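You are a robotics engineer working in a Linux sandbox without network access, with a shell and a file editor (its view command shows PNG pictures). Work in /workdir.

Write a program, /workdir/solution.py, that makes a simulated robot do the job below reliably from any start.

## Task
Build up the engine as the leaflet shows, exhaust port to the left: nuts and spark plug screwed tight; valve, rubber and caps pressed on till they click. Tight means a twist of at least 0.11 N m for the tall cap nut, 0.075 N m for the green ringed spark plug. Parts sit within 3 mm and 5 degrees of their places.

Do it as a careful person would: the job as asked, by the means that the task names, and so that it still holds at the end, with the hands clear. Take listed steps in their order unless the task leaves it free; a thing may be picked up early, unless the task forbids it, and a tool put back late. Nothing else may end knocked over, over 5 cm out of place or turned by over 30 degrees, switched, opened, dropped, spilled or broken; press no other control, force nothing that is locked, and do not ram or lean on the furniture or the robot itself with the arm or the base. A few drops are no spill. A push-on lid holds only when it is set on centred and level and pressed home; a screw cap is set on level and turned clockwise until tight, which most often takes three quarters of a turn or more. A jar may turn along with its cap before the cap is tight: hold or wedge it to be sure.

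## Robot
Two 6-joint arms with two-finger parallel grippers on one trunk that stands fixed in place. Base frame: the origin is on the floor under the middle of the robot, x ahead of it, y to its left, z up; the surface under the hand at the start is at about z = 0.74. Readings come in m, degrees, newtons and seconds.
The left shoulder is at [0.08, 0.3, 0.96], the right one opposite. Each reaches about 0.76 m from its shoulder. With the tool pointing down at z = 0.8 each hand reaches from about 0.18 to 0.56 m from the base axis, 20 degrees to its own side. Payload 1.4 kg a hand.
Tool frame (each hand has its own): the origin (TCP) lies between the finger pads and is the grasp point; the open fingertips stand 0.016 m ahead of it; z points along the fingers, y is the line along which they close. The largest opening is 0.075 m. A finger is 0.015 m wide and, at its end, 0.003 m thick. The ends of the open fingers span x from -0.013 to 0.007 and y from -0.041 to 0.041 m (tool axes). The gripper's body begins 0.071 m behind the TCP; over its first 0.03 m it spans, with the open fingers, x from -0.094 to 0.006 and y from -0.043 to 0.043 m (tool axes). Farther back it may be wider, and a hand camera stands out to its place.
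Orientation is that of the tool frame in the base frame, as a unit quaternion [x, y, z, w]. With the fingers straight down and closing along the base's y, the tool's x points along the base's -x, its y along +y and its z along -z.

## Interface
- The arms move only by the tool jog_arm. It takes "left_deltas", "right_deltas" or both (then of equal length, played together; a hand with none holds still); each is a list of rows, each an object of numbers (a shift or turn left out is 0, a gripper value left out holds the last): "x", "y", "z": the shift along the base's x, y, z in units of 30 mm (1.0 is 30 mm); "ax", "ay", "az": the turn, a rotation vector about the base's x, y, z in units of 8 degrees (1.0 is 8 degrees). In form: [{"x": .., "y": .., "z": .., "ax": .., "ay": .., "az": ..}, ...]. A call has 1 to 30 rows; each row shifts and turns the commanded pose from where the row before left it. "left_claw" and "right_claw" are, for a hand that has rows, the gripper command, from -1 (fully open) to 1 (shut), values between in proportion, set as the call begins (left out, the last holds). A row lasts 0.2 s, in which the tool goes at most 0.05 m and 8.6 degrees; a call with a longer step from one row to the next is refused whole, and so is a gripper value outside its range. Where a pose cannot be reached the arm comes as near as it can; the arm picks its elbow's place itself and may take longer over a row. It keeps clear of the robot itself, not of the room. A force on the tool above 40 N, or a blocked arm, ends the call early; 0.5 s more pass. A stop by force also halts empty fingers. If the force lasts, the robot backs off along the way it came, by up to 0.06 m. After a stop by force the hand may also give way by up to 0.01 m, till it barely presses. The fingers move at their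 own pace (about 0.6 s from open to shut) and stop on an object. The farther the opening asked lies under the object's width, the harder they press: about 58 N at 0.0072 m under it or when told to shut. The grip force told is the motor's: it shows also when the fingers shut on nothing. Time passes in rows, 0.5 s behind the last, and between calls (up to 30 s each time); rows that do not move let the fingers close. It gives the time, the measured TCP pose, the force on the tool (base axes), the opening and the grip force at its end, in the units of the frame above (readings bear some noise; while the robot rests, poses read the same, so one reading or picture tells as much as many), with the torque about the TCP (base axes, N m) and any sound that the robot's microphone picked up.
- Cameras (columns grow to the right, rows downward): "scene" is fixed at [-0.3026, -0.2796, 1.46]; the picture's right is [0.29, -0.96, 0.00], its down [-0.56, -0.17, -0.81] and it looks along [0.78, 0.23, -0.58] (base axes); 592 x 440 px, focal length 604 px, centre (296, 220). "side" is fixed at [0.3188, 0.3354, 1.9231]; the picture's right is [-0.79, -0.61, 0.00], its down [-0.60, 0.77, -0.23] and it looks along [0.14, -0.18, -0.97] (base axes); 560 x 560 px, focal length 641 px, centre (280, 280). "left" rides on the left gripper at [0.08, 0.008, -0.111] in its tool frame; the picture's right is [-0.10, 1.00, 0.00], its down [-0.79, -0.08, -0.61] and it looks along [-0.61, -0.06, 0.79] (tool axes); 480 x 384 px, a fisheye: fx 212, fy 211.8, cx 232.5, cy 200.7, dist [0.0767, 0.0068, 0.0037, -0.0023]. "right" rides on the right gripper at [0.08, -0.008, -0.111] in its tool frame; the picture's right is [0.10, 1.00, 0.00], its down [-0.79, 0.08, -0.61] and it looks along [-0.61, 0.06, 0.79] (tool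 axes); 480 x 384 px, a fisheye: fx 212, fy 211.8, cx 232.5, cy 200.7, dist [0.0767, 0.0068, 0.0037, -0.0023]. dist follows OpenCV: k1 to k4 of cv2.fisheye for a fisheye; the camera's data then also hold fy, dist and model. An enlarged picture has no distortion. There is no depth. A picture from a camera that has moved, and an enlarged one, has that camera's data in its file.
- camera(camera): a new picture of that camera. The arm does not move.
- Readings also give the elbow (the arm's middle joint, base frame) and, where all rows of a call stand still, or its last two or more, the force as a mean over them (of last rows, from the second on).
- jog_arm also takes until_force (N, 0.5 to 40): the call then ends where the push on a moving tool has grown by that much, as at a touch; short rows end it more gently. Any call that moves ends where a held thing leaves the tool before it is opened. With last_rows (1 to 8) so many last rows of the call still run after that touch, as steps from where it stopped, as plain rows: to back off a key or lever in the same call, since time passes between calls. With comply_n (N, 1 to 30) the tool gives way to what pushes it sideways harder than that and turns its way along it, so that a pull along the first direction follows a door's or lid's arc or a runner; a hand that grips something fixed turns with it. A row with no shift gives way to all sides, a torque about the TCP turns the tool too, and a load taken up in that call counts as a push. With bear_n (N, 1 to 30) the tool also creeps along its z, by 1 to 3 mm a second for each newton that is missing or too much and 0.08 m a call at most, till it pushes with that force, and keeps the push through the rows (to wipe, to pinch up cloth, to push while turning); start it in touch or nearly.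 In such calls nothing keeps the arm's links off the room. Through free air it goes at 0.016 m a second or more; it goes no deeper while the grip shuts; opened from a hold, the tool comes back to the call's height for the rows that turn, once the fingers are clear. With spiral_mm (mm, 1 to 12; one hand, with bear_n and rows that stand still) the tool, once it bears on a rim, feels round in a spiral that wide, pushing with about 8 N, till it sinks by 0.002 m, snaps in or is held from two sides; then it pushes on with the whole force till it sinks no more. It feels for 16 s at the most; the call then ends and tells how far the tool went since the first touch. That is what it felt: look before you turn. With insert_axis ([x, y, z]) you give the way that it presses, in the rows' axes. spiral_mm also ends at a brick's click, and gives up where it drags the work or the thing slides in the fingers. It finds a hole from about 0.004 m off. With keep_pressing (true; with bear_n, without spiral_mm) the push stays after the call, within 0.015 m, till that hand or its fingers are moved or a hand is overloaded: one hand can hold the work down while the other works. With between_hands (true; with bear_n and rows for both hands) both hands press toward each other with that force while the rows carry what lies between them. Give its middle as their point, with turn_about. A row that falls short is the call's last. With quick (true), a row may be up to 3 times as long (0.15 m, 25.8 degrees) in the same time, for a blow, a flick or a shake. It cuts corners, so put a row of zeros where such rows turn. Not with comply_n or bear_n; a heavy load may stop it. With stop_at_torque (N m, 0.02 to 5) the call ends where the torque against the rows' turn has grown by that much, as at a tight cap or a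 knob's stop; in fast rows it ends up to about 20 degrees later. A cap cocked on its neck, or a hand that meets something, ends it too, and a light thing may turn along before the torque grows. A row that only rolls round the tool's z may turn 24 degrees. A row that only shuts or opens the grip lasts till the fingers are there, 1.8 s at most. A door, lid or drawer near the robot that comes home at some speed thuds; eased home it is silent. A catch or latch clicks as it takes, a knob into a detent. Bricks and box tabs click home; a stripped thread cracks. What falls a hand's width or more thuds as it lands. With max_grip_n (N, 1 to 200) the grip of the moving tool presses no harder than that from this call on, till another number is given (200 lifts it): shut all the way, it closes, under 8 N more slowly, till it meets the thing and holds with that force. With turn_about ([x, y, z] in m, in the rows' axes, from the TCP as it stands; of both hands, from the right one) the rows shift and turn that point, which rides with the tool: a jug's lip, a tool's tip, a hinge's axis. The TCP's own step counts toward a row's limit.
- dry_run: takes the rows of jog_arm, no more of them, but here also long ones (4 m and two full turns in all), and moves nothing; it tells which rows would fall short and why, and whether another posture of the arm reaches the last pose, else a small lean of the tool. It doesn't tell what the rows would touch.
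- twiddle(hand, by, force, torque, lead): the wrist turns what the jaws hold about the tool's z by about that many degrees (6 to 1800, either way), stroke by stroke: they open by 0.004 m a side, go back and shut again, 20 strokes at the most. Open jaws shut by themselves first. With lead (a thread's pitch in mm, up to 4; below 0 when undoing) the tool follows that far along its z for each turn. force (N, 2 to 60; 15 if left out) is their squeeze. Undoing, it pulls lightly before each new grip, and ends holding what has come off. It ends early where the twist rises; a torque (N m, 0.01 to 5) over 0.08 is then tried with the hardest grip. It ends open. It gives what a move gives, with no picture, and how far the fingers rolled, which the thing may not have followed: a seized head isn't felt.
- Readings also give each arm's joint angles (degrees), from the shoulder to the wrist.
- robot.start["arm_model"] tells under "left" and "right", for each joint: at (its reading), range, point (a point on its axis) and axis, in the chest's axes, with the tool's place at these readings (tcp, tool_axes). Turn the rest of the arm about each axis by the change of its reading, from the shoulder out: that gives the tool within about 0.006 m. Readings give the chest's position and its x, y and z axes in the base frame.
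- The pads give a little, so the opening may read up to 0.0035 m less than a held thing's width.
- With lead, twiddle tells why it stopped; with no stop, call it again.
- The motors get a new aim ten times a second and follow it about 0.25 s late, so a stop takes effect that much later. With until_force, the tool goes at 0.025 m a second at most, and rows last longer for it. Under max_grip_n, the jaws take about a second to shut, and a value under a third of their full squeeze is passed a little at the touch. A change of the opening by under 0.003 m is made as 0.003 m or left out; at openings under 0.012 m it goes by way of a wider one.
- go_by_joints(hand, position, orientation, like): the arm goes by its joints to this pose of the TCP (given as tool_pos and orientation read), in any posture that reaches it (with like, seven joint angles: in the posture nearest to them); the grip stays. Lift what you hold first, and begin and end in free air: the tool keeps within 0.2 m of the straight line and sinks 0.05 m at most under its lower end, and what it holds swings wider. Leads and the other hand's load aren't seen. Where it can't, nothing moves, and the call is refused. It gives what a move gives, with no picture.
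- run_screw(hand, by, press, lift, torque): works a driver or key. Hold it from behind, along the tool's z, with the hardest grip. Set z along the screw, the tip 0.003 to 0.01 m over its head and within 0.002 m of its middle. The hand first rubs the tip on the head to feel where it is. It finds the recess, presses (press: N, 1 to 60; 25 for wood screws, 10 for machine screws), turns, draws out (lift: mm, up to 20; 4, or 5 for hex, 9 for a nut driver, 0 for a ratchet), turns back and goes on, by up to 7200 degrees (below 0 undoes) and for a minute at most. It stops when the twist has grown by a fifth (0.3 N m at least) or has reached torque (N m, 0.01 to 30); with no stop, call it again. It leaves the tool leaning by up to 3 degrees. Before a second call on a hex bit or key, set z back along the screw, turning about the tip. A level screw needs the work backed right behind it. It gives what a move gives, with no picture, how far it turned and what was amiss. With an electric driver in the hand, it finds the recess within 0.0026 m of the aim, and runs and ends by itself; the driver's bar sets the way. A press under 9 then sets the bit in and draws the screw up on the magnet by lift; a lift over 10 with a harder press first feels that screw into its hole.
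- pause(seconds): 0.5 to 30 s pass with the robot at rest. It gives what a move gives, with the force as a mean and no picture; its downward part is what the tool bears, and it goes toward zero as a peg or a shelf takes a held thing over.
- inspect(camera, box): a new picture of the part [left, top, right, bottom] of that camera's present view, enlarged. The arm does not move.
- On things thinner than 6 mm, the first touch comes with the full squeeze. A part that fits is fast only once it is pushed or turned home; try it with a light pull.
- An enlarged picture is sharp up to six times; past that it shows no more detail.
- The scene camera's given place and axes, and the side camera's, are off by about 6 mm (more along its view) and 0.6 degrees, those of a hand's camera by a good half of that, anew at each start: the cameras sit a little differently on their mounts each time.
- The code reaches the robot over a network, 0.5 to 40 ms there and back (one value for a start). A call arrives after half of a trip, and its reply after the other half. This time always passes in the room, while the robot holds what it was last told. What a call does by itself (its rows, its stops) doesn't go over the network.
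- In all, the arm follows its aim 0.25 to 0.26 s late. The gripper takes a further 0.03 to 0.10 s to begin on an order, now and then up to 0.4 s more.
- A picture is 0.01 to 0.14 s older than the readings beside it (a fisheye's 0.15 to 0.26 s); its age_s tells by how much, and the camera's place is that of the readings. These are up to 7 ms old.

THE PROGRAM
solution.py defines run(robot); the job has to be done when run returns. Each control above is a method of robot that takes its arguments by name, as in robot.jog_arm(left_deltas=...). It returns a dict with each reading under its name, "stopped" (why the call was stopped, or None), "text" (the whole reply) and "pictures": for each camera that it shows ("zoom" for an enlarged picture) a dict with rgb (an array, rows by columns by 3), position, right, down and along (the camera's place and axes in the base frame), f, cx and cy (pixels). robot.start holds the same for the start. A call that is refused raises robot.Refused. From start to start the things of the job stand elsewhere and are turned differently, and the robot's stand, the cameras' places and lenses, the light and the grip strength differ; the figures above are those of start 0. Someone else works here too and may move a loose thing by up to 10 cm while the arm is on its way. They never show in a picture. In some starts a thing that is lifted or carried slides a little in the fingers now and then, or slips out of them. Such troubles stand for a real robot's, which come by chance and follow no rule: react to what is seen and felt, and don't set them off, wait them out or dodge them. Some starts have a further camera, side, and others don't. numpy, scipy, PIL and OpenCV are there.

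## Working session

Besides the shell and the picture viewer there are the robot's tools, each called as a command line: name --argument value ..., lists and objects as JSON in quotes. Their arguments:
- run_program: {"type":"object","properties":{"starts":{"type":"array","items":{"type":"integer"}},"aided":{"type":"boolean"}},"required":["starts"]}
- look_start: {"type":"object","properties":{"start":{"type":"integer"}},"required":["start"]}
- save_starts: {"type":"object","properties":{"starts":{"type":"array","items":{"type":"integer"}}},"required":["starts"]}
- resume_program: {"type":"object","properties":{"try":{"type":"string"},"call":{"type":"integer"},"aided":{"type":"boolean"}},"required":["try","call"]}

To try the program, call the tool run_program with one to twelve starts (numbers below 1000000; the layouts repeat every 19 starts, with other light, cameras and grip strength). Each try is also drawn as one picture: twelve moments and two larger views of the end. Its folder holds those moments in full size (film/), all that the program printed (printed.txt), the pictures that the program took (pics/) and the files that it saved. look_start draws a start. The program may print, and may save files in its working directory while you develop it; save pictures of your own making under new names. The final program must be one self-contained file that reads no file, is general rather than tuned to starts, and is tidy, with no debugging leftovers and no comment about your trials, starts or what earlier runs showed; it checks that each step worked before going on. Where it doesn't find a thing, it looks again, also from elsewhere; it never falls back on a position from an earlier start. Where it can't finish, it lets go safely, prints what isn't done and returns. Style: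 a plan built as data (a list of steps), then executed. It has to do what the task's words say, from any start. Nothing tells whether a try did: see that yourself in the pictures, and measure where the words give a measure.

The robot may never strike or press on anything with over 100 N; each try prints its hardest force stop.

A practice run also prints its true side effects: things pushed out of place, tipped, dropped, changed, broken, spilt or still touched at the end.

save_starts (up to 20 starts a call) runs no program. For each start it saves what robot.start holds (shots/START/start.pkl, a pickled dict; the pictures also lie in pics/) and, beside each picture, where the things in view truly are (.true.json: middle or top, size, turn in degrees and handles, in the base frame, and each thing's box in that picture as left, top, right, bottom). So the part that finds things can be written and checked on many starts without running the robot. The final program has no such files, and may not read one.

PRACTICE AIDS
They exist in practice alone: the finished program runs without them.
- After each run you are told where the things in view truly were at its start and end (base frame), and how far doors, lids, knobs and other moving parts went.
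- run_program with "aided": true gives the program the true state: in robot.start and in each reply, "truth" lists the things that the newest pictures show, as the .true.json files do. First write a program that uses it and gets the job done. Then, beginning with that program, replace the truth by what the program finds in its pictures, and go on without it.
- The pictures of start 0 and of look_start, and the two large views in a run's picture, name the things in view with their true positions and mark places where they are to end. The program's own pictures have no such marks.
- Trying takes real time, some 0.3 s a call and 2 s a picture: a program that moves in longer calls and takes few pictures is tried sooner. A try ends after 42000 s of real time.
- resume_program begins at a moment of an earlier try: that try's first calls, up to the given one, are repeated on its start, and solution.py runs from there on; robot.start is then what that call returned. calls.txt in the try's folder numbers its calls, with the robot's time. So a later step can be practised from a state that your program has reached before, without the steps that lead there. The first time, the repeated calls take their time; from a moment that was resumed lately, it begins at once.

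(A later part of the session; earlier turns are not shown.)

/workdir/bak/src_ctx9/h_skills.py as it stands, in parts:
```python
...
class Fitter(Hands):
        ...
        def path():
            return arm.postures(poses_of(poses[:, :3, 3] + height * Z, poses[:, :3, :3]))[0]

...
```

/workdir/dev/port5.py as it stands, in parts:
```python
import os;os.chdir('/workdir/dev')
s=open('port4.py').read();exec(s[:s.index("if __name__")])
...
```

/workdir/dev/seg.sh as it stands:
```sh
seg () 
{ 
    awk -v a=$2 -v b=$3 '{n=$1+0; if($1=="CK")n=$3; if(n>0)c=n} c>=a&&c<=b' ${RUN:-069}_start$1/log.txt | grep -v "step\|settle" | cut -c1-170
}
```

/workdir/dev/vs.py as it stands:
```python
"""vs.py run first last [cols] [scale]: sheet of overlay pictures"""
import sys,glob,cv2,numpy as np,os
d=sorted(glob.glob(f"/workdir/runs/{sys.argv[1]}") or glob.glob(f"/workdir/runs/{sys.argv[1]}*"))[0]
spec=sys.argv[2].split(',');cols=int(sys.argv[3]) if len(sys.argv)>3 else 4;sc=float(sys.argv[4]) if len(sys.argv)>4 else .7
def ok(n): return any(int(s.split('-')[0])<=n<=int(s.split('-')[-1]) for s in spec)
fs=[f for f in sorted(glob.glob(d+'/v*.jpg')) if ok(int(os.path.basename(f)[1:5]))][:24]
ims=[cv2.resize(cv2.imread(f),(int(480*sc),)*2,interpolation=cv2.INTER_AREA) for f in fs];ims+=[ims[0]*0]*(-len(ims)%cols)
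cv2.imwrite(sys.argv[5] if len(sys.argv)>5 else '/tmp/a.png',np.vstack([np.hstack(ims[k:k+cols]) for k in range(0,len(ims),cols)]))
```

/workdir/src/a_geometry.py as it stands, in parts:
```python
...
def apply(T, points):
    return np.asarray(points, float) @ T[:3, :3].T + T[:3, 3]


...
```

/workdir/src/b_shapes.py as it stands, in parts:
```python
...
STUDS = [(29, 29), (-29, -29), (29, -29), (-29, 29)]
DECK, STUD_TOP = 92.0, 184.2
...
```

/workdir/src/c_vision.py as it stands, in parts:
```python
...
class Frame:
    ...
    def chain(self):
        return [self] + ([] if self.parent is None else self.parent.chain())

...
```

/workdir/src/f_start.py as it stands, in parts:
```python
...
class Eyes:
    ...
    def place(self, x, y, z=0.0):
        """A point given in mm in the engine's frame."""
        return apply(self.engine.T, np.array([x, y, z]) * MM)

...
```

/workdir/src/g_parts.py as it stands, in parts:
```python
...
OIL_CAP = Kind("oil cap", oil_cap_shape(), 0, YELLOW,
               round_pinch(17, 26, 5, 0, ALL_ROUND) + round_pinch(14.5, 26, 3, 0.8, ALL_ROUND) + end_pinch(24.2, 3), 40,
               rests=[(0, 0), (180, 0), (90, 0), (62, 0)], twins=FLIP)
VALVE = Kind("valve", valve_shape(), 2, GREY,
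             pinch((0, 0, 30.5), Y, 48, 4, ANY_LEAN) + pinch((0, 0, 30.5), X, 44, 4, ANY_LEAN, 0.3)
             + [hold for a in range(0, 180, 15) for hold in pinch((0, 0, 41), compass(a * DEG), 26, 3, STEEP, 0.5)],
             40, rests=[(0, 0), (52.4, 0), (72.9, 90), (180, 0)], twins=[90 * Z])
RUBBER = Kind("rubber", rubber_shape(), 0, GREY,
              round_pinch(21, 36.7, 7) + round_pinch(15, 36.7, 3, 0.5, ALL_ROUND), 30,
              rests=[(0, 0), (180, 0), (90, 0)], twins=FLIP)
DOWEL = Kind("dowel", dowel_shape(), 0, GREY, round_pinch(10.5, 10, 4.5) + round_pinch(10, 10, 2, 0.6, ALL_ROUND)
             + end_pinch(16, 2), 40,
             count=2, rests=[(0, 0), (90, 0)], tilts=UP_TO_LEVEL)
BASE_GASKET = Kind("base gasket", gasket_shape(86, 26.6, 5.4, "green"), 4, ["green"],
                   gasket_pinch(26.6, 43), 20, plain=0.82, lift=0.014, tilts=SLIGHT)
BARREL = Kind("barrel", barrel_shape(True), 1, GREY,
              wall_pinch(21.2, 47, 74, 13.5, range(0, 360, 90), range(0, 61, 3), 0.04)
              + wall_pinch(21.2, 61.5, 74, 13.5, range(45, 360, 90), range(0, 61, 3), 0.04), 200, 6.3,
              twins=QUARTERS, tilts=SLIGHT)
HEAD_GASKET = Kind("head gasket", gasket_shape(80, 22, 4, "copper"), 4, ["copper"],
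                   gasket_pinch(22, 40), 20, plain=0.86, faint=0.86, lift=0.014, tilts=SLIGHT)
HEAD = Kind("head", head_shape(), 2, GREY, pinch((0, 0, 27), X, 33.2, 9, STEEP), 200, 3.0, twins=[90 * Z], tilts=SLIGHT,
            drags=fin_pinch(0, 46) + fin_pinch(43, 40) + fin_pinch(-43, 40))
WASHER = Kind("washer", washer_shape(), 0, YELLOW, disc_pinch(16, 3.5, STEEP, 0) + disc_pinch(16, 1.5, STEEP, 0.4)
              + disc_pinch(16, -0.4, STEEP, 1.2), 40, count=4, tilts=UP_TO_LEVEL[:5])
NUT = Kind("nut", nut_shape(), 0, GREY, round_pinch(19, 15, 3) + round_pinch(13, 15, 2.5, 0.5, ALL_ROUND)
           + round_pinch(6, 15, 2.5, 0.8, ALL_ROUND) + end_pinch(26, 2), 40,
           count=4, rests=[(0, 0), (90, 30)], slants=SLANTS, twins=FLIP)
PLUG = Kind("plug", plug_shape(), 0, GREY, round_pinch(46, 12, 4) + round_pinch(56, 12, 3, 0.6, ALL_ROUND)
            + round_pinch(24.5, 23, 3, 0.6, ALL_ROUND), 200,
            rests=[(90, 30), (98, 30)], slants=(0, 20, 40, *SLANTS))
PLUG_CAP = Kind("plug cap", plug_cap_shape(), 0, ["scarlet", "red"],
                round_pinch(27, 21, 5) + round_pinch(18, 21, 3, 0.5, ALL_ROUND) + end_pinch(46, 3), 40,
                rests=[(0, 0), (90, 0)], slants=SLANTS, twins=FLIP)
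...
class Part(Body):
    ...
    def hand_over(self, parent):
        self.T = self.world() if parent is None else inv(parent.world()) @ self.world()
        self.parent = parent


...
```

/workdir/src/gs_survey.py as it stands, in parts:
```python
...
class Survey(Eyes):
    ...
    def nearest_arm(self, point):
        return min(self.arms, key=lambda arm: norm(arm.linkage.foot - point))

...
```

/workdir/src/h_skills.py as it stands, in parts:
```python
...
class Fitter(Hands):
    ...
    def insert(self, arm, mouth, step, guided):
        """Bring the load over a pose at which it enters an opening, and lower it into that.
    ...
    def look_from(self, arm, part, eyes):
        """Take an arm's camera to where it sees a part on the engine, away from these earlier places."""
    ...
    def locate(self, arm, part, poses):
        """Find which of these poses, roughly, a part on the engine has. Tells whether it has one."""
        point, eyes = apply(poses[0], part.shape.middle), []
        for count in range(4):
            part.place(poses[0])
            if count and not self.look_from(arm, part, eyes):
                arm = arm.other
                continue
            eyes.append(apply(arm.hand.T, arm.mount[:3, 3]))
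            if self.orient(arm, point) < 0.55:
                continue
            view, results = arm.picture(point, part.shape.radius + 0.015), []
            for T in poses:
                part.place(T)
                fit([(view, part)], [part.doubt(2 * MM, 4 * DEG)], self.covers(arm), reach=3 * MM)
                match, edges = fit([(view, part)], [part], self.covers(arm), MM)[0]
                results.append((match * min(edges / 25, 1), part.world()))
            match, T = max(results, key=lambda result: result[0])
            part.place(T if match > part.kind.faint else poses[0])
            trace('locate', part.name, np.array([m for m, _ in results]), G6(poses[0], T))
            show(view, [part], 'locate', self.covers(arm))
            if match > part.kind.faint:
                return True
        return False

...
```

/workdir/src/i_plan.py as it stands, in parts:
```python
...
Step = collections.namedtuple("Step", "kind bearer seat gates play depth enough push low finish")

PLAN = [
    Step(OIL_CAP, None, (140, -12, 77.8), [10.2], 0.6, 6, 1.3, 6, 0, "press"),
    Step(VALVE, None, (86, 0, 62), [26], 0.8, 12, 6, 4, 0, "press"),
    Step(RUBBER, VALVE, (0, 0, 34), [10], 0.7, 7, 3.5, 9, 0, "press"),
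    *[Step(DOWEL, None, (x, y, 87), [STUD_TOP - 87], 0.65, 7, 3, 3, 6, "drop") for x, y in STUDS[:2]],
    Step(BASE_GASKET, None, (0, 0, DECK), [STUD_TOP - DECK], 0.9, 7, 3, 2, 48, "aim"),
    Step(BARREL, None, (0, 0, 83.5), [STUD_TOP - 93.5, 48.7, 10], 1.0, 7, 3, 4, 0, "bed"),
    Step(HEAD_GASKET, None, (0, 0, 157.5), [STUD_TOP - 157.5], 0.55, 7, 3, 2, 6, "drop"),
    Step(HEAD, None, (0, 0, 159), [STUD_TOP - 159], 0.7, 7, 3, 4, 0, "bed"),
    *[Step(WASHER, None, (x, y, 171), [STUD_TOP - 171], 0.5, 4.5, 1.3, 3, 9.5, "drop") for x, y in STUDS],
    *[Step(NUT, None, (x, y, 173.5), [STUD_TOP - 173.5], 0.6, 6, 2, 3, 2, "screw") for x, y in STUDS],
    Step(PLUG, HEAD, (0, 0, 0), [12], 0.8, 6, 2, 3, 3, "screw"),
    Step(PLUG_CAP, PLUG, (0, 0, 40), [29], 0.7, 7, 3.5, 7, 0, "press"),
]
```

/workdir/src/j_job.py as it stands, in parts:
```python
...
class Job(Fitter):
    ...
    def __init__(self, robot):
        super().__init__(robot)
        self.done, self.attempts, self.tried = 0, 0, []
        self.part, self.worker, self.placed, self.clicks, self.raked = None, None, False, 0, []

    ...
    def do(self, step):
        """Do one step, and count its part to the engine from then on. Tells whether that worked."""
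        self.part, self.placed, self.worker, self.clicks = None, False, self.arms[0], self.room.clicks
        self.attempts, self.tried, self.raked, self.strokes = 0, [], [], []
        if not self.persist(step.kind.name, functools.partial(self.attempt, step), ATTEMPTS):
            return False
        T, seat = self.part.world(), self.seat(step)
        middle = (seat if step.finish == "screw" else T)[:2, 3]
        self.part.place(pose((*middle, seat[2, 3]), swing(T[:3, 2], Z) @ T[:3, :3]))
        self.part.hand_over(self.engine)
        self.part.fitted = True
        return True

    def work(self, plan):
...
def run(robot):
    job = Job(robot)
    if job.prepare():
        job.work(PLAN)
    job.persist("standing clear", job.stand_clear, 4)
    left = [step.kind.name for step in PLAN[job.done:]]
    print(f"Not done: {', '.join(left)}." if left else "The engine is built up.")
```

```bash
cd /workdir/runs/084_start115; sed -n 1,45p replies.txt | cut -c1-400; sed -n 1,6p calls.txt | cut -c1-300; ls pics | sed -n 1,8p; ls pics | wc -l; cat pics/$(ls pics | grep zoom.json | head -1); cat ../../dev/harness.py
```

```text
1 jog_arm {'left_deltas': 7} stopped=None | t: 2.0 / left joints allow a turn about the tool's z of: [120.0, -120.0]
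2 jog_arm {'left_deltas': 3, 'left_claw': -0.8666666666666669, 'max_grip_n': 200} stopped=None | t: 3.1 / left joints allow a turn about the tool's z of: [120.0, -120.0]
3 inspect {'camera': 'left', 'box': [124.81150758937868, 97.83739993857544, 342.78262393865305, 316.97483166296365]} stopped=None | 1.88 times; it has an f, cx and cy of its own
4 jog_arm {'left_deltas': 3, 'left_claw': 0.19999999999999996, 'max_grip_n': 200} stopped=None | t: 4.5 / left joints allow a turn about the tool's z of: [120.0, -120.0]
5 inspect {'camera': 'left', 'box': [124.81150758937864, 97.83739993857539, 342.7826239386531, 316.9748316629637]} stopped=None | 1.88 times; it has an f, cx and cy of its own
6 jog_arm {'left_deltas': 1, 'left_claw': -0.6000000000000001, 'max_grip_n': 200} stopped=None | t: 5.9 / left joints allow a turn about the tool's z of: [120.0, -120.0]
7 jog_arm {'right_deltas': 7} stopped=None | t: 7.8 / right joints allow a turn about the tool's z of: [120.0, -120.0]
8 jog_arm {'right_deltas': 3, 'right_claw': -0.8666666666666669, 'max_grip_n': 200} stopped=None | t: 9.1 / right joints allow a turn about the tool's z of: [120.0, -120.0]
9 inspect {'camera': 'right', 'box': [122.81722771283651, 98.32310739053416, 341.10938656139973, 318.19778986591865]} stopped=None | 1.88 times; it has an f, cx and cy of its own
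10 jog_arm {'right_deltas': 3, 'right_claw': 0.19999999999999996, 'max_grip_n': 200} stopped=None | t: 10.5 / right joints allow a turn about the tool's z of: [120.0, -120.0]
11 inspect {'camera': 'right', 'box': [122.81722771283651, 98.32310739053388, 341.10938656139973, 318.1977898659183]} stopped=None | 1.88 times; it has an f, cx and cy of its own
12 jog_arm {'right_deltas': 1, 'right_claw': -0.6000000000000001, 'max_grip_n': 200} stopped=None | t: 11.9 / right joints allow a turn about the tool's z of: [120.0, -120.0]
13 inspect {'camera': 'left', 'box': [54.89480350674643, 53.91705263208635, 266.420333077914, 265.5754868142432]} stopped=None | 1.63 times; it has an f, cx and cy of its own
14 inspect {'camera': 'right', 'box': [199.44749559427274, 55.51013702542292, 407.29485466314145, 263.55163513273476]} stopped=None | 1.68 times; it has an f, cx and cy of its own
15 go_by_joints {'hand': 'right', 'position': [0.38534297046625376, -0.30018650229981, 1.0258647855818988], 'orientation': [0.00787297816500383, 0.995719648920401, -0.000533052167521157, 0.09208752805909004], 'like': [-0.1, 13.6, 0.0, 79.9, 76.9, 89.7, 0.2]} stopped=None | t: 13.7
16 jog_arm {'right_deltas': 9} stopped=None | t: 16.1 / right joints allow a turn about the tool's z of: [140.0, -140.0]
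17 go_by_joints {'hand': 'left', 'position': [0.3842043419804609, 0.29568882667464796, 1.025808135655091], 'orientation': [-0.003919833426350579, 0.9956954689815725, 0.008223364840271072, 0.09223634980949741], 'like': [0.8, 13.5, 0.0, 80.4, 76.5, 90.4, 0.8]} stopped=None | t: 16.9
18 jog_arm {'left_deltas': 12} stopped=None | t: 19.9 / left joints allow a turn about the tool's z of: [130.0, -110.0]
19 inspect {'camera': 'left', 'box': [147.433980315356, 34.584351495875836, 323.063888345965, 211.19662784732307]} stopped=None | 2.18 times; it has an f, cx and cy of its own
20 jog_arm {'left_deltas': 8} stopped=None | t: 22.2 / left joints allow a turn about the tool's z of: [170.0, -70.0]
21 inspect {'camera': 'left', 'box': [150.12427592209923, 36.44311939993679, 324.1184714724412, 211.11451245044117]} stopped=None | 2.21 times; it has an f, cx and cy of its own
22 jog_arm {'left_deltas': 5} stopped=None | t: 24.0 / left joints allow a turn about the tool's z of: [190.0, -50.0]
23 inspect {'camera': 'left', 'box': [142.07741219515913, 34.91510174506956, 327.7321773231063, 223.2814985273916]} stopped=None | 2.05 times; it has an f, cx and cy of its own
24 jog_arm {'left_deltas': 5} stopped=None | t: 25.7 / left joints allow a turn about the tool's z of: [200.0, -30.0]
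25 inspect {'camera': 'left', 'box': [133.92028004647474, 31.083049978815808, 332.00395195318595, 233.85038154252362]} stopped=None | 1.89 times; it has an f, cx and cy of its own
26 jog_arm {'left_deltas': 5} stopped=None | t: 27.4 / left joints allow a turn about the tool's z of: [50.0, -20.0]
27 inspect {'camera': 'left', 'box': [135.921968611314, 29.96351526318287, 332.16456802834176, 230.23178725570682]} stopped=None | 1.90 times; it has an f, cx and cy of its own
28 jog_arm {'left_deltas': 8} stopped=None | t: 29.7 / left joints allow a turn about the tool's z of: [50.0, 0.0]
29 inspect {'camera': 'left', 'box': [134.34173065539767, 29.0261897806445, 323.13393565291585, 220.01639018542178]} stopped=None | 1.98 times; it has an f, cx and cy of its own
30 jog_arm {'left_deltas': 6} stopped=None | t: 31.6 / left joints allow a turn about the tool's z of: [40.0, -20.0]
31 inspect {'camera': 'left', 'box': [135.13217402938028, 26.04744882645798, 336.34309619320015, 231.27918063042193]} stopped=None | 1.83 times; it has an f, cx and cy of its own
32 jog_arm {'left_deltas': 21} stopped=None | t: 36.7 / left joints allow a turn about the tool's z of: [140.0, -140.0]
33 jog_arm {'right_deltas': 13} stopped=None | t: 39.9 / right joints allow a turn about the tool's z of: [50.0, -200.0]
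34 inspect {'camera': 'right', 'box': [145.6954819567993, 32.22421441879516, 322.02715756077794, 209.53806667066368]} stopped=None | 2.16 times; it has an f, cx and cy of its own
35 jog_arm {'right_deltas': 5} stopped=None | t: 41.6 / right joints allow a turn about the tool's z of: [50.0, -200.0]
36 inspect {'camera': 'right', 'box': [138.13876103622198, 30.245554172427973, 316.3494638751259, 208.753607497761]} stopped=None | 2.12 times; it has an f, cx and cy of its own
37 jog_arm {'right_deltas': 6} stopped=None | t: 43.5 / right joints allow a turn about the tool's z of: [70.0, -180.0]
38 inspect {'camera': 'right', 'box': [133.29467644965513, 24.736093607002687, 325.2195113362316, 218.8957799915943]} stopped=None | 1.93 times; it has an f, cx and cy of its own
39 jog_arm {'right_deltas': 6} stopped=None | t: 45.5 / right joints allow a turn about the tool's z of: [50.0, -200.0]
40 inspect {'camera': 'right', 'box': [132.425723544567, 24.97369513250996, 324.41174430375514, 219.06572698437358]} stopped=None | 1.92 times; it has an f, cx and cy of its own
41 jog_arm {'right_deltas': 6} stopped=None | t: 47.3 / right joints allow a turn about the tool's z of: [30.0, -220.0]
42 inspect {'camera': 'right', 'box': [129.45057887550564, 25.878784483412772, 321.5780974763436, 219.68882424359234]} stopped=None | 1.93 times; it has an f, cx and cy of its own
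43 jog_arm {'right_deltas': 5} stopped=None | t: 49.0 / right joints allow a turn about the tool's z of: [10.0, -240.0]
44 inspect {'camera': 'right', 'box': [136.94554448905697, 32.72528904863918, 313.35219483803866, 209.19075852641498]} stopped=None | 2.15 times; it has an f, cx and cy of its own
45 jog_arm {'right_deltas': 6} stopped=None | t: 50.9 / right joints allow a turn about the tool's z of: [30.0, -210.0]
1 2.0 s jog_arm
2 3.1 s jog_arm
3 3.1 s inspect
4 4.5 s jog_arm
5 4.5 s inspect
6 5.9 s jog_arm
000_left.json
000_left.png
000_right.json
000_right.png
000_scene.json
000_scene.png
000_side.json
000_side.png
1788
{"position": [0.2898, 0.3022, 1.1103], "right": [0.0962, 0.9952, 0.0202], "down": [0.6771, -0.0803, 0.7315], "along": [0.7297, -0.0567, -0.6815], "f": 399.0, "cx": 236.5, "cy": 222.8, "age_s": 0.238}import pickle,time,traceback,glob,os,sys
np.set_printoptions(precision=2,suppress=True,linewidth=170)
QUIET=set()
def trace(tag,*a):
    if tag.strip() not in QUIET: print(ROBOT.n,tag,*[f'{x:.2f}' if isinstance(x,float) else x for x in a])
def troubled(e,t):
    if not isinstance(t,Trouble): traceback.print_exc(file=sys.stdout)
    checkpoint(e,'trouble' if isinstance(t,Trouble) else 'crash')
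def G6(a,b): return gap(a,b)*np.repeat([1000,1/DEG],3)
def said(r): return ' / '.join(l[:90] for l in r['text'].split('\n') if not l.startswith(('left','right','chest')))
def describe(e,moves): return [(m.arm.side,'hold %d lean %.0f'%(m.hold,angle(m.grasp[:3,2],-Z)/DEG*np.sign(-m.grasp[2,0])),'skew %.0f'%(norm(rotvec(m.skew[:3,:3]))/DEG),round(m.opening*1000),m.goal is not None and (apply(inv(e.engine.T),m.goal[:3,3]).round(2).tolist(),round(m.goal[2,2],1).item())) for m in moves]
def record(tag,arm,path):
    with open('moves.pkl','ab') as f: pickle.dump((tag,arm.side,path[-4:],arm.q,arm.aim,arm.linkage.weight(arm.q),arm.load.name if arm.load else None,np.r_[arm.reply[arm.side+'_ft_force'],arm.reply[arm.side+'_ft_torque']]),f)
class Counted:
    def __init__(s,robot): s.robot=robot;s.start=robot.start;s.Refused=robot.Refused;s.n=0;s.last=robot.start;s.log=[]
    def __getattr__(s,k):
        f=getattr(s.robot,k)
        def call(**a):
            s.n+=1;r=f(**a)
            if 't' in r: s.last=r
            with open('replies.pkl','ab') as o: pickle.dump((s.n,k,{**r,'pictures':{c:{**P,'rgb':None} for c,P in r.get('pictures',{}).items()}}),o)
            with open('replies.txt','a') as o: o.write(f"{s.n} {k} {({x:(len(y) if x.endswith('deltas') else y) for x,y in a.items()})} stopped={r.get('stopped')} | "+' / '.join(l for l in r['text'].split('\n') if not l.startswith(('left_','right_','chest')))+'\n')
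            return r
        return call
def _named():
    g={k:v for k,v in globals().items() if isinstance(v,(type,Shape)) or callable(v) and getattr(v,'__module__',None)==__name__ or type(v).__name__ in('Kind','Sort')}
    for k,v in list(g.items()):
        if type(v).__name__ in('Kind','Sort'): g[k+'.shape']=v.shape
    g.update({f'F{k}':v for k,v in FINGERS.items()})
    return g
def checkpoint(state,label=''):
    names={id(v):k for k,v in _named().items()};names[id(ROBOT)]='ROBOT'
    class P(pickle.Pickler):
        def persistent_id(s,o): return names.get(id(o))
    r=ROBOT.last
    with open(f"ck_{r['t']:.1f}_{ROBOT.n}.pkl",'wb') as f:
        pickle.dump((np.r_[r['left_tool_pos'],r['right_tool_pos']],ROBOT.n),f);P(f).dump(state)
    print(f"CK call {ROBOT.n} t {r['t']:.0f} cpu {time.process_time():.0f} {label}")
def load_ck(path,robot=None):
    names=_named();names['ROBOT']=robot
    class U(pickle.Unpickler):
        def persistent_load(s,k): return names[k]
    with open(path,'rb') as f:
        n=pickle.load(f)[1];return U(f).load(),n
def restore():
    r=ROBOT.start
    if r['t']==0: return None
    if 'SNAP' in globals(): return from_snap(*SNAP)[0]
    here=np.r_[r['left_tool_pos'],r['right_tool_pos']]
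    files=[f for f in sorted(glob.glob("/workdir/runs/*/ck_*.pkl"),reverse=True) if abs(float(f.split('ck_')[1].split('_')[0])-r['t'])<3+r['t']*.01]
    best=min(files,key=lambda f:round(norm(pickle.load(open(f,'rb'))[0]-here)*1000+.2*abs(float(f.split('ck_')[1].split('_')[0])-r['t']),1))
    state,ROBOT.n=load_ck(best,ROBOT);print('resumed',best,r['t'],(pickle.load(open(best,'rb'))[0]-here)*1000)
    if 'upgrade' in globals(): upgrade(state)
    for a in state.arms: a.read(r)
    return state
def pack(view,**kw):
    a=view.arm
    return dict(rgb=cv2.imencode('.png',view.rgb)[1],f=view.f,cx=view.centre[0]+.5,cy=view.centre[1]+.5,hand=view.frame.parent.T.copy(),mount=view.frame.T.copy(),
        side=a.side,opening=a.opening,q=a.q.copy(),oq=a.other.q.copy(),ohand=a.other.hand.T.copy(),oopening=a.other.opening,**kw)
def show(view,bodies,name='',covers=()):
    im=(255*(view.rgb[...,::-1]/255.)**(1/1.3)).astype(np.uint8).copy()
    for k,b in enumerate(bodies):
        n,p,a=visible(view,b,covers,250,border=0)
        for u,v in view.project(apply(b.world(),p)): cv2.circle(im,(int(round(u*4)),int(round(v*4))),3,[(0,255,0),(255,255,0),(255,0,255),(0,255,255)][k%4],-1,cv2.LINE_AA,2)
    cv2.putText(im,f'{ROBOT.n} {name}',(4,14),0,.5,(0,255,255),1);cv2.imwrite(f'v{ROBOT.n:04d}_{len(glob.glob(f"v{ROBOT.n:04d}*"))}.jpg',im)
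def run(robot):
    global ROBOT
    ROBOT=Counted(robot);out=sys.stdout;sys.stdout=open('log.txt','w',buffering=1)
    global STATE
    STATE=restore()
    try: script(ROBOT,STATE)
    except Exception:
        traceback.print_exc(file=sys.stdout)
        if STATE is not None: checkpoint(STATE,'crash')
    sys.stdout.close();sys.stdout=out;print(''.join(open('log.txt').readlines()[-2:])[-200:])
SHAPES={}
def snap(tag,e,args):
    names={id(v):k for k,v in _named().items()};names[id(ROBOT)]='ROBOT'
    class P(pickle.Pickler):
        def persistent_id(s,o):
            if id(o) in names: return names[id(o)]
            if isinstance(o,np.ndarray) and o.dtype==np.uint8 and o.size>50000: return ('blank',o.shape)
            if isinstance(o,Shape):
                if id(o) not in SHAPES:
                    SHAPES[id(o)]=(len(SHAPES),o)
                    with open('shapes.pkl','ab') as f: pickle.dump(o.__dict__,f)
                return ('shape',SHAPES[id(o)][0])
    import io,zlib
    b=io.BytesIO();P(b).dump((e,args))
    with open('snaps.pkl','ab') as f: pickle.dump((tag,ROBOT.n,getattr(e,'done',0),zlib.compress(b.getvalue(),3)),f)
def _wrap(cls,name):
    f=getattr(cls,name)
    def g(self,*a,**k):
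        if 'ROBOT' in globals() and not globals().get('OFFLINE'): snap(name,self,(a,k))
        return f(self,*a,**k)
    setattr(cls,name,g)
for _n in ('line_up','orient','examine','examine_load','locate','gauge','get_level','look_at','moves','search','stroke','put_down','triangulate'): _wrap(Job,_n)
def from_snap(run,n):
    """state of the last snapshot taken at call n of a run"""
    import io,zlib
    def every(path):
        with open(f'/workdir/runs/{run}/{path}','rb') as f:
            while 1:
                try: yield pickle.load(f)
                except EOFError: return
    shapes=[]
    for d in every('shapes.pkl'): o=Shape.__new__(Shape);o.__dict__.update(d);shapes.append(o)
    x=[x for x in every('snaps.pkl') if x[1]==n][0];names=_named();names['ROBOT']=ROBOT
    class U(pickle.Unpickler):
        def persistent_load(u,k): return (np.zeros(k[1],np.uint8) if k[0]=='blank' else shapes[k[1]]) if isinstance(k,tuple) else names[k]
    e,(a,k)=U(io.BytesIO(zlib.decompress(x[3]))).load();ROBOT.n=n
    if 'upgrade' in globals(): upgrade(e)
    for arm in e.arms: arm.read(ROBOT.start)
    return e,a
```

```bash
cd /workdir; cat > /tmp/e1.py <<'E'
import sys;sys.path.insert(0,'/workdir/dev');from sub import *
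sub('src/i_plan.py','''PLAN = [
    Step(OIL_CAP, None, (140, -12, 77.8), [10.2], 0.6, 6, 1.3, 6, 0, "press"),
    Step(VALVE, None, (86, 0, 62), [26], 0.8, 12, 6, 4, 0, "press"),
    Step(RUBBER, VALVE, (0, 0, 34), [10], 0.7, 7, 3.5, 9, 0, "press"),
    *[Step(DOWEL, None, (x, y, 87), [STUD_TOP - 87], 0.65, 7, 3, 3, 6, "drop") for x, y in STUDS[:2]],
    Step(BASE_GASKET, None, (0, 0, DECK), [STUD_TOP - DECK], 0.9, 7, 3, 2, 48, "aim"),
    Step(BARREL, None, (0, 0, 83.5), [STUD_TOP - 93.5, 48.7, 10], 1.0, 7, 3, 4, 0, "bed"),
    Step(HEAD_GASKET, None, (0, 0, 157.5), [STUD_TOP - 157.5], 0.55, 7, 3, 2, 6, "drop"),
    Step(HEAD, None, (0, 0, 159), [STUD_TOP - 159], 0.7, 7, 3, 4, 0, "bed"),
    *[Step(WASHER, None, (x, y, 171), [STUD_TOP - 171], 0.5, 4.5, 1.3, 3, 9.5, "drop") for x, y in STUDS],
    *[Step(NUT, None, (x, y, 173.5), [STUD_TOP - 173.5], 0.6, 6, 2, 3, 2, "screw") for x, y in STUDS],
    Step(PLUG, HEAD, (0, 0, 0), [12], 0.8, 6, 2, 3, 3, "screw"),
    Step(PLUG_CAP, PLUG, (0, 0, 40), [29], 0.7, 7, 3.5, 7, 0, "press"),
]''','''WASHER_STEPS = [Step(WASHER, None, (x, y, 171), (STUD_TOP - 171,), 0.5, 4.5, 1.3, 3, 9.5, "drop") for x, y in STUDS]
NUT_STEPS = [Step(NUT, None, (x, y, 173.5), (STUD_TOP - 173.5,), 0.6, 6, 2, 3, 2, "screw") for x, y in STUDS]

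# A step that comes a second time sees that its part is still there: each washer's does so just before its nut's.
PLAN = [
    Step(OIL_CAP, None, (140, -12, 77.8), (10.2,), 0.6, 6, 1.3, 6, 0, "press"),
    Step(VALVE, None, (86, 0, 62), (26,), 0.8, 12, 6, 4, 0, "press"),
    Step(RUBBER, VALVE, (0, 0, 34), (10,), 0.7, 7, 3.5, 9, 0, "press"),
    *[Step(DOWEL, None, (x, y, 87), (STUD_TOP - 87,), 0.65, 7, 3, 3, 6, "drop") for x, y in STUDS[:2]],
    Step(BASE_GASKET, None, (0, 0, DECK), (STUD_TOP - DECK,), 0.9, 7, 3, 2, 48, "aim"),
    Step(BARREL, None, (0, 0, 83.5), (STUD_TOP - 93.5, 48.7, 10), 1.0, 7, 3, 4, 0, "bed"),
    Step(HEAD_GASKET, None, (0, 0, 157.5), (STUD_TOP - 157.5,), 0.55, 7, 3, 2, 6, "drop"),
    Step(HEAD, None, (0, 0, 159), (STUD_TOP - 159,), 0.7, 7, 3, 4, 0, "bed"),
    *WASHER_STEPS,
    *itertools.chain(*zip(WASHER_STEPS, NUT_STEPS)),
    Step(PLUG, HEAD, (0, 0, 0), (12,), 0.8, 6, 2, 3, 3, "screw"),
    Step(PLUG_CAP, PLUG, (0, 0, 40), (29,), 0.7, 7, 3.5, 7, 0, "press"),
]''')
sub('src/j_job.py','''        self.done, self.attempts, self.tried = 0, 0, []
''','''        self.done, self.parts, self.attempts, self.tried = 0, {}, 0, []
''')
sub('src/j_job.py','''        self.part, self.placed, self.worker, self.clicks = None, False, self.arms[0], self.room.clicks
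        self.attempts, self.tried, self.raked, self.strokes = 0, [], [], []
''','''        self.part, self.worker, self.clicks = self.parts.pop(step, None), None, self.room.clicks
        self.placed, self.attempts, self.tried, self.raked, self.strokes = self.part is not None, 0, [], [], []
        if self.placed:
            self.part.hand_over(None)
            self.part.fitted = False
''')
sub('src/j_job.py','''        self.part.fitted = True
        return True
''','''        self.part.fitted, self.parts[step] = True, self.part
        return True
''')
sub('src/j_job.py','''    left = [step.kind.name for step in PLAN[job.done:]]
''','''    left = [step.kind.name for step in dict.fromkeys(PLAN) if step not in job.parts]
''')
sub('src/h_skills.py','''        """Find which of these poses, roughly, a part on the engine has. Tells whether it has one."""
        point, eyes = apply(poses[0], part.shape.middle), []
        for count in range(4):
            part.place(poses[0])
            if count and not self.look_from(arm, part, eyes):
''','''        """Find which of these poses, roughly, a part on the engine has. Tells whether it has one.

        If an arm is given, the first look is from where that is."""
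        point, eyes = apply(poses[0], part.shape.middle), []
        arm, first = (self.nearest_arm(point), 1) if arm is None else (arm, 0)
        for count in range(first, first + 4):
            part.place(poses[0])
            if count and not self.look_from(arm, part, eyes):
''')
E
python3 /tmp/e1.py; cd runs; for d in 07[56]_start* 08[14]_start*; do echo "$d: $(grep -v '^[0-9]\|^CK\|^found\|^ \|^END' $d/log.txt | cut -c1-70 | tr '\n' ';' | cut -c1-330)"; done | grep -v ": $"
```

```text
075_start78: getting ready: the left arm finds no free way;getting ready: the left arm finds no free way;getting ready: the left arm finds no free way;Traceback (most recent call last):;AssertionError;
075_start79: head: the fingers have missed the head;
075_start83: head: the left arm was stopped: stopped in row 17 (left hand): the hel;
075_start84: oil cap: the right arm was stopped: stopped in row 1 (right hand): the;washer: the fingers have missed the washer;
075_start85: nut: the right arm was stopped: stopped in row 5 (right hand): the hel;nut: the right arm was stopped: stopped in row 5 (right hand): the hel;nut: the right arm was stopped: stopped in row 5 (right hand): the hel;nut: the right arm was stopped: stopped in row 5 (right hand): the hel;
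075_start86: dowel: the fingers have missed the dowel;dowel: no hold on the dowel serves;barrel: the barrel is not where it was;nut: the right arm was stopped: stopped in row 5 (right hand): the hel;nut: the right arm was stopped: stopped in row 5 (right hand): the hel;
075_start87: dowel: the dowel is not where it was;head: the fingers have missed the head;head: the fingers have missed the head;
075_start88: rubber: the rubber is not where it was;dowel: the left arm was stopped: stopped in row 12 (left hand): the fo;
075_start89: nut: the left arm was stopped: stopped in row 5 (left hand): the held ;nut: the left arm was stopped: stopped in row 5 (left hand): the held ;nut: the left arm was stopped: stopped in row 5 (left hand): the held ;nut: the left arm was stopped: stopped in row 5 (left hand): the held ;nut: the left arm was stopped: stopped in row 
075_start94: washer: the right arm was stopped: stopped in row 3 (right hand): the ;
076_start102: barrel: the left arm did not get through;
076_start103: washer: the fingers have missed the washer;washer: the fingers have missed the washer;
076_start105: getting ready: the left camera does not make out the engine;washer: the fingers have missed the washer;
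076_start77: washer: the washer does not go on;washer: the left arm was stopped: stopped in row 13 (left hand): the h;
076_start82: oil cap: the fingers have missed the oil cap;oil cap: the right arm was stopped: out of reach;oil cap: the right arm was stopped: out of reach;oil cap: the right arm was stopped: out of reach;
076_start92: washer: the fingers have missed the washer;nut: the fingers have missed it in a stroke;nut: the right arm did not get through;nut: the right arm did not get through;nut: the right arm did not get through;nut: the right arm did not get through;nut: the right arm did not get through;FAILED [(16, 'nut')];
076_start98: base gasket: the left arm was stopped: stopped in row 5 (left hand): t;barrel: the left arm was stopped: stopped in row 8 (left hand): the he;barrel: the barrel is not where it was;barrel: the barrel is not where it was;head: the fingers have missed the head;head: the fingers have missed the head;head: no hand can get at the hea
081_start100: head: the fingers have missed the head;washer: the washer does not go on;
081_start101: oil cap: the fingers have missed the oil cap;oil cap: the fingers have missed the oil cap;head: the head does not go on;head: the head does not go on;head: the head does not go on;head: the head cannot be made out over its seat;head: the head does not go on;head: the head does not go on;FAILED [(8, 'head')];
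081_start106: head: the fingers have missed the head;nut: the nut does not go on;nut: the nut does not go on;
081_start109: rubber: the right arm was stopped: out of reach;base gasket: the left arm was stopped: stopped in row 6 (left hand): t;plug: the right arm was stopped: stopped in row 5 (right hand): the he;
081_start110: valve: the right arm was stopped: stopped in row 4 (right hand): the h;
081_start121: barrel: the left arm was stopped: stopped in row 7 (left hand): the he;head: the left arm was stopped: stopped in row 3 (left hand): the forc;
081_start95: rubber: the rubber is not where it was;
081_start96: washer: the washer does not go on;washer: the fingers have missed the washer;washer: the washer does not go on;washer: no washer is to be found;nut: the fingers have missed the nut;nut: the right arm was stopped: stopped in row 6 (right hand): the for;nut: the right arm was stopped: stopped in row 6 (right hand): the for;nut: th
081_start99: barrel: the right arm was stopped: stopped in row 7 (right hand): the ;nut: the right arm was stopped: stopped in row 7 (right hand): the hel;nut: the right arm was stopped: stopped in row 19 (right hand): the he;
084_start104: nut: no hold on the nut serves;nut: the right arm was stopped: stopped in row 8 (right hand): the hel;
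084_start108: base gasket: the base gasket does not go home;base gasket: the base gasket does not go home;
084_start111: dowel: the dowel is not where it was;washer: the fingers have missed the washer;
084_start113: nut: the right arm was stopped: stopped in row 8 (right hand): the hel;
084_start114: head gasket: no head gasket is to be found;nut: the nut does not go on;nut: the nut does not go on;
084_start116: head: the right arm was stopped: stopped in row 8 (right hand): the he;
084_start118: valve: the valve is not where it was;
084_start119: head: the fingers have missed the head;head: the left arm was stopped: stopped in row 13 (left hand): the hel;washer: the washer does not go on;
084_start124: plug cap: the left arm was stopped: stopped in row 7 (left hand): the ;
```

```bash
cd /workdir/runs; . ../dev/seg.sh; grep -n -B1 -A1 "does not go\|to be found" 084_start114/log.txt 084_start108/log.txt 084_start119/log.txt | grep CK | cut -c1-90; n=$(grep -A1 "nut does not go on" 084_start114/log.txt | grep CK | head -1 | awk '{print $3}'); RUN=084 seg 114 $((n-175)) $n | grep "lowered\|sink\|triang\|watched\|plan\|load\|shake\|CK" | cut -c1-150 | tail -50
```

```text
084_start114/log.txt-398-CK call 744 t 866 cpu 174 trouble
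084_start114/log.txt-1523-CK call 2153 t 2992 cpu 380 trouble
084_start114/log.txt-1616-CK call 2267 t 3072 cpu 396 trouble
084_start108/log.txt-356-CK call 605 t 687 cpu 107 trouble
084_start108/log.txt-413-CK call 681 t 785 cpu 112 trouble
084_start119/log.txt-753-CK call 1052 t 1151 cpu 228 trouble
1996 load nut 0.72 223 [ 1.29 -0.   -0.77 -0.35  3.32 -0.03] opening 14.00
1997 load nut 0.75 223 [ 1.19  0.05 -0.68 -0.36  3.25  0.01] opening 14.00
2000 load nut 0.71 225 [ 1.05 -0.01  0.38  0.07  0.49 -0.01] opening 14.00
2001 load nut 0.75 226 [ 1.12 -0.    0.15  0.1   0.38 -0.02] opening 14.00
2003 watched True
2006 load nut 0.80 180 [-1.57  0.13  1.49 -0.29 -7.17  0.31] opening 14.00
2008 triangulate [0.73 0.72 0.8  0.8  0.8  0.69] [ 0.09  0.19 -0.15 -2.03  0.98 -0.  ]
2033   sink 10.54 short 4.62
2034   sink 10.54 short 3.11
2037 lowered [ 0.18  1.31  0.48 -0.57 -0.71  0.  ]
2038   shake 3 [-0.24  0.52  0.79  0.09 -0.03  0.12]
2042 lowered [ 0.19  1.34  0.47 -0.56 -0.69  0.  ]
2047 load nut 0.77 181 [-0.31 -0.01  0.29  0.15 -1.75  0.29] opening 14.00
2049 triangulate [0.74 0.73 0.69 0.73 0.74 0.67] [-0.08 -0.08 -0.07 -1.33  0.66  0.11]
2066   sink 14.34 short 5.26
2067   sink 14.34 short 3.73
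2070 lowered [ 3.17  0.45  0.5   0.53  1.62 -0.  ]
2075 load nut 0.75 181 [-0.29  0.02  0.24 -0.56 -1.37 -0.35] opening 14.00
2077 triangulate [0.81 0.8  0.8  0.79 0.66 0.78] [-0.22 -0.36 -0.11 -1.43  0.66  0.08]
2102   sink 11.22 short 6.00
2103   sink 11.22 short 4.83
2106 lowered [ 1.23  1.22  0.41  0.08 -0.96  0.  ]
2107   shake 3 [-0.61  0.72  0.46  0.2  -0.24  0.24]
2111 lowered [ 1.34  0.98  0.49  0.15 -1.27  0.  ]
2116 load nut 0.77 182 [-1.33  0.1   1.9  -0.04 -1.31  0.05] opening 14.00
2118 triangulate [0.85 0.82 0.83 0.82 0.83 0.55] [ 0.31  0.71 -0.04 -0.99  0.43  0.2 ]
2143   sink 9.75 short 5.87
2144   sink 9.75 short 4.67
2147 lowered [ 0.92  0.41  0.57 -0.9  -0.92  0.  ]
2148   shake 3 [-1.02  0.41  0.8   0.16  0.2   0.17]
2152 lowered [ 0.7   0.23  0.52 -1.04 -0.93  0.  ]
CK call 2153 t 2992 cpu 380 trouble
```

```bash
cd /workdir/runs; . ../dev/seg.sh; RUN=084 seg 114 1975 2000 | cut -c1-200;  RUN=084 seg 114 2268 2400 | grep "lowered\|sink\|triang\|watched\|plan\|load\|shake\|CK\|put down" | cut -c1-170 | head -30; cd ../dev; python3 vs.py 084_start114 1996,2006,2008,2037,2070,2106,2147 5 0.6
```

```text
1978 level [0. 0. 0. 0. 0. 0.]
1979 examine nut 0.88 [-0.5   1.73  1.13  1.23 -0.63  0.06]
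1981 examine nut 0.86 [ 0.21 -0.97  1.44  0.65 -0.46  0.04]
1983 examine nut 0.83 [ 0.09 -0.3   0.62 -1.12  0.61 -0.04]
1994 grip 14.00 of 15.00 37.10 [ 0.27  0.61  0.56  0.53 -0.26 -0.38]
1996 load nut 0.72 223 [ 1.29 -0.   -0.77 -0.35  3.32 -0.03] opening 14.00
1997 load nut 0.75 223 [ 1.19  0.05 -0.68 -0.36  3.25  0.01] opening 14.00
2000 load nut 0.71 225 [ 1.05 -0.01  0.38  0.07  0.49 -0.01] opening 14.00
2273 load nut 0.79 223 [ 0.24 -0.13 -1.66  0.17  4.11 -0.1 ] opening 14.00
2276 put down False [ 3.07  1.81  3.26 -0.26 -0.49  0.19]
2286 plan nut 3.89 [('right', 'hold 26 lean 60', 'skew 0', 29, ([-0.03, 0.03, 0.18], 1.0))]
2308 load nut 0.94 195 [ 0.26 -0.13 -0.01  0.1   0.08 -0.18] opening 14.20
2311 load nut 0.96 196 [ 0.05  0.03 -0.14  0.05  0.12  0.08] opening 14.20
2313 watched True
2316 load nut 0.96 196 [-0.02 -0.02  0.09  0.01  0.06 -0.  ] opening 14.20
2318 triangulate [0.93 0.92 0.92 0.9  0.9  0.92] [ 0.7  -0.36 -0.02  0.02  0.09  0.09]
2343   sink 14.55 short 1.53
2346 lowered [ 2.33 -0.93 -4.47 -0.45 -0.22  0.  ]
2351 load nut 0.95 189 [ 1.17 -0.23 -1.34 -0.02 -0.27 -0.31] opening 14.20
2353 triangulate [0.96 0.94 0.94 0.94 0.94 0.94] [-0.23  0.15  0.06 -0.22 -0.39  0.17]
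2362   sink 15.34 short 0.77
2365 lowered [ 0.08 -0.09 -4.73 -0.32  0.11 -0.  ]
2366   sink 3.00 short 2.94
2367   sink 3.00 short 2.66
CK call 2372 t 3181 cpu 410 placed nut
```

View /tmp/a.png

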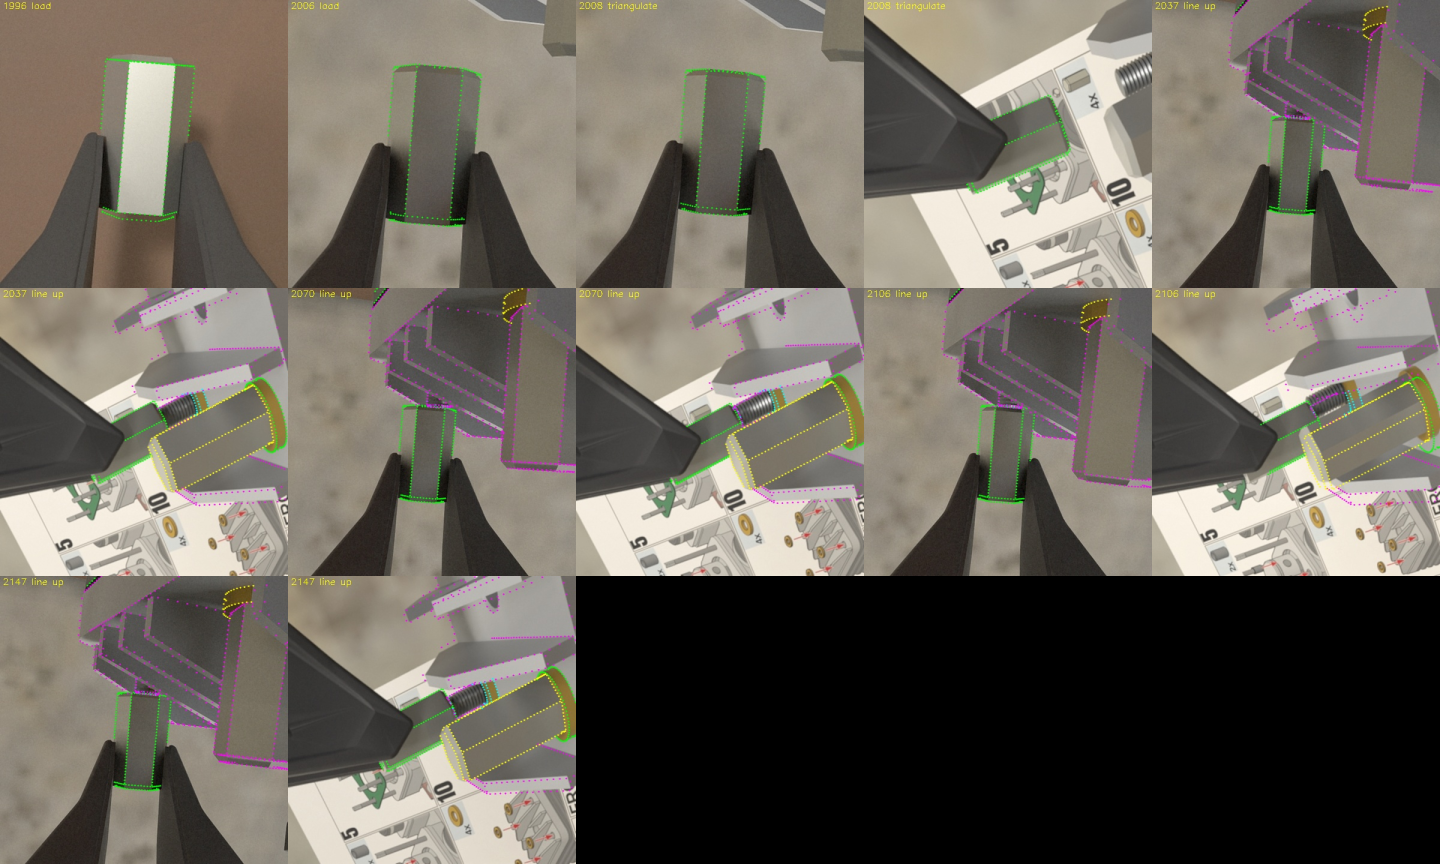

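```bash
cd /workdir/runs; . ../dev/seg.sh; RUN=084 seg 114 1915 1978 | grep -v "twist\|down \[" | cut -c1-200; RUN=084 seg 114 2276 2308 | cut -c1-200; n=$(grep -A1 "nut does not go on" 081_start106/log.txt | grep CK | head -1 | awk '{print $3}'); RUN=081 seg 106 $((n-260)) $((n+200)) | grep "plan\|load\|look at\|put down\|CK" | cut -c1-150 | head -40
```

```text
1935 lock right [0.92] [-0.53 -0.13  0.03  0.04  0.04  0.11]
1936 gauge 0.86 [ 0.24 -0.04 -0.61] tilt 0.05 phase 51.68
CK call 1937 t 2807 cpu 345 done 16 nut
1944 look at nut (array([-2.67, -2.15,  1.49, -0.31, -2.3 , -0.53]), 1.12)
1944 plan nut 7.89 [('right', 'hold 85 lean -120', 'skew 0', 29, ([0.36, 0.26, 0.01], 0.0)), ('right', 'hold 26 lean 60', 'skew 0', 29, ([-0.03, 0.03, 0.18], 1.0))]
1948 level [ 0.73  0.67 -0.14 -0.15 -0.1   0.1 ]
1949 examine nut 0.94 [ 1.84  1.1   0.47 -0.19 -0.12  0.2 ]
1951 examine nut 0.99 [-0.88  0.53 -0.63 -1.23  1.18  0.62]
1953 examine nut 0.97 [ 0.74 -0.09  0.57  1.92 -1.64 -0.83]
1956 grip 12.40 of 15.00 32.80 [-0.44 -1.18  0.04 -0.88 -0.68  0.32]
1958 load nut 0.99 147 [ 0.4  -0.34  2.05 12.61  8.34  6.79] opening 12.40
1961 load nut 0.91 162 [-0.07 -0.09 -0.85  0.28 -4.57  0.28] opening 12.40
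1962 level [0. 0. 0. 0. 0. 0.]
1964 put down True [ 3.59 -0.92  3.48 -0.28 -0.66  0.12]
1974 look at nut (array([  9.69,  23.55,  -0.88,  39.99, -22.64, 173.89]), 0.9)
1974 plan nut 2.68 [('right', 'hold 26 lean 60', 'skew 0', 29, ([-0.03, 0.03, 0.18], 1.0))]
1978 level [0. 0. 0. 0. 0. 0.]
2276 put down False [ 3.07  1.81  3.26 -0.26 -0.49  0.19]
2286 look at nut (array([   9.97,   25.68,    0.18,  -83.97,   29.46, -156.43]), 1.08)
2286 plan nut 3.89 [('right', 'hold 26 lean 60', 'skew 0', 29, ([-0.03, 0.03, 0.18], 1.0))]
2290 level [0. 0. 0. 0. 0. 0.]
2291 examine nut 0.97 [-1.74  0.41  0.89  1.03 -0.1  -0.34]
2293 examine nut 0.95 [ 0.05 -0.71  1.1   0.63 -0.32  0.15]
2295 examine nut 0.93 [ 0.36 -0.24  0.58 -1.55  0.5  -0.06]
2306 grip 14.20 of 15.00 32.10 [-0.56 -2.06  0.49 -0.18  0.02 -0.28]
2308 load nut 0.94 195 [ 0.26 -0.13 -0.01  0.1   0.08 -0.18] opening 14.20
CK call 1843 t 2598 cpu 262 done 16 nut
1851 look at nut (array([ -7.44, -27.21,   0.39, -87.33,  20.85, 155.72]), 1.03)
1851 plan nut 2.93 [('left', 'hold 26 lean 60', 'skew 0', 29, [-0.03, 0.03, 0.18], 1.0)]
1865 load nut 0.76 227 [ 2.51  0.28  0.19 -0.72  4.69  0.66] opening 13.90
1868 load nut 0.77 227 [ 0.12 -0.04 -0.25  0.14 -0.02  0.03] opening 13.90
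1873 load nut 0.77 227 [ 0.06 -0.01 -0.1   0.12  0.03  0.1 ] opening 13.90
1893 load nut 0.82 186 [ 0.38  0.04 -0.64 -0.06 -1.16 -0.04] opening 13.90
1913 load nut 0.75 208 [-0.38  0.05  0.13 -0.29 -4.03 -0.34] opening 13.90
1934 load nut 0.88 182 [ 0.19  0.   -0.3  -0.15 -0.36 -0.05] opening 13.90
CK call 1955 t 2700 cpu 279 trouble
1959 load nut 0.72 227 [ 1.41  0.1  -1.42 -0.1   5.97  0.38] opening 13.90
1962 load nut 0.74 227 [ 0.12  0.01 -0.19 -0.21  0.   -0.15] opening 13.90
1967 load nut 0.70 229 [1.08 0.01 0.25 0.01 0.44 0.05] opening 13.90
1968 load nut 0.76 231 [ 1.19  0.04 -0.03 -0.09  0.37  0.01] opening 13.90
2001 load nut 0.81 186 [-0.05 -0.06  0.22  0.25 -2.04  0.1 ] opening 13.90
2026 load nut 0.80 183 [ 0.68  0.    0.67 -0.06 -1.74 -0.1 ] opening 13.90
2063 load nut 0.79 190 [ 0.55 -0.04  0.89  0.01 -2.34 -0.03] opening 13.90
CK call 2084 t 2795 cpu 299 trouble
2089 load nut 0.75 227 [ 0.99  0.02 -0.79 -0.09  5.36  0.08] opening 13.90
2092 put down False [ 0.7   1.87  1.01 -0.11 -0.23  0.19]
2102 look at nut (array([   4.84,   27.46,    0.15,   87.72,  -19.5 , -155.57]), 1.15)
2102 plan nut 6.72 [('left', 'hold 28 lean 72', 'skew 0', 29, [-0.03, 0.03, 0.18], 1.0)]
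2116 load nut 0.89 224 [-0.67 -0.46 -0.09  0.4   0.14 -1.31] opening 14.30
2119 load nut 0.91 224 [-0.05  0.02  0.03  0.08  0.02  0.05] opening 14.30
2124 load nut 0.91 224 [-0.05 -0.03  0.13  0.02  0.02  0.01] opening 14.30
CK call 2144 t 2880 cpu 307 placed nut
```

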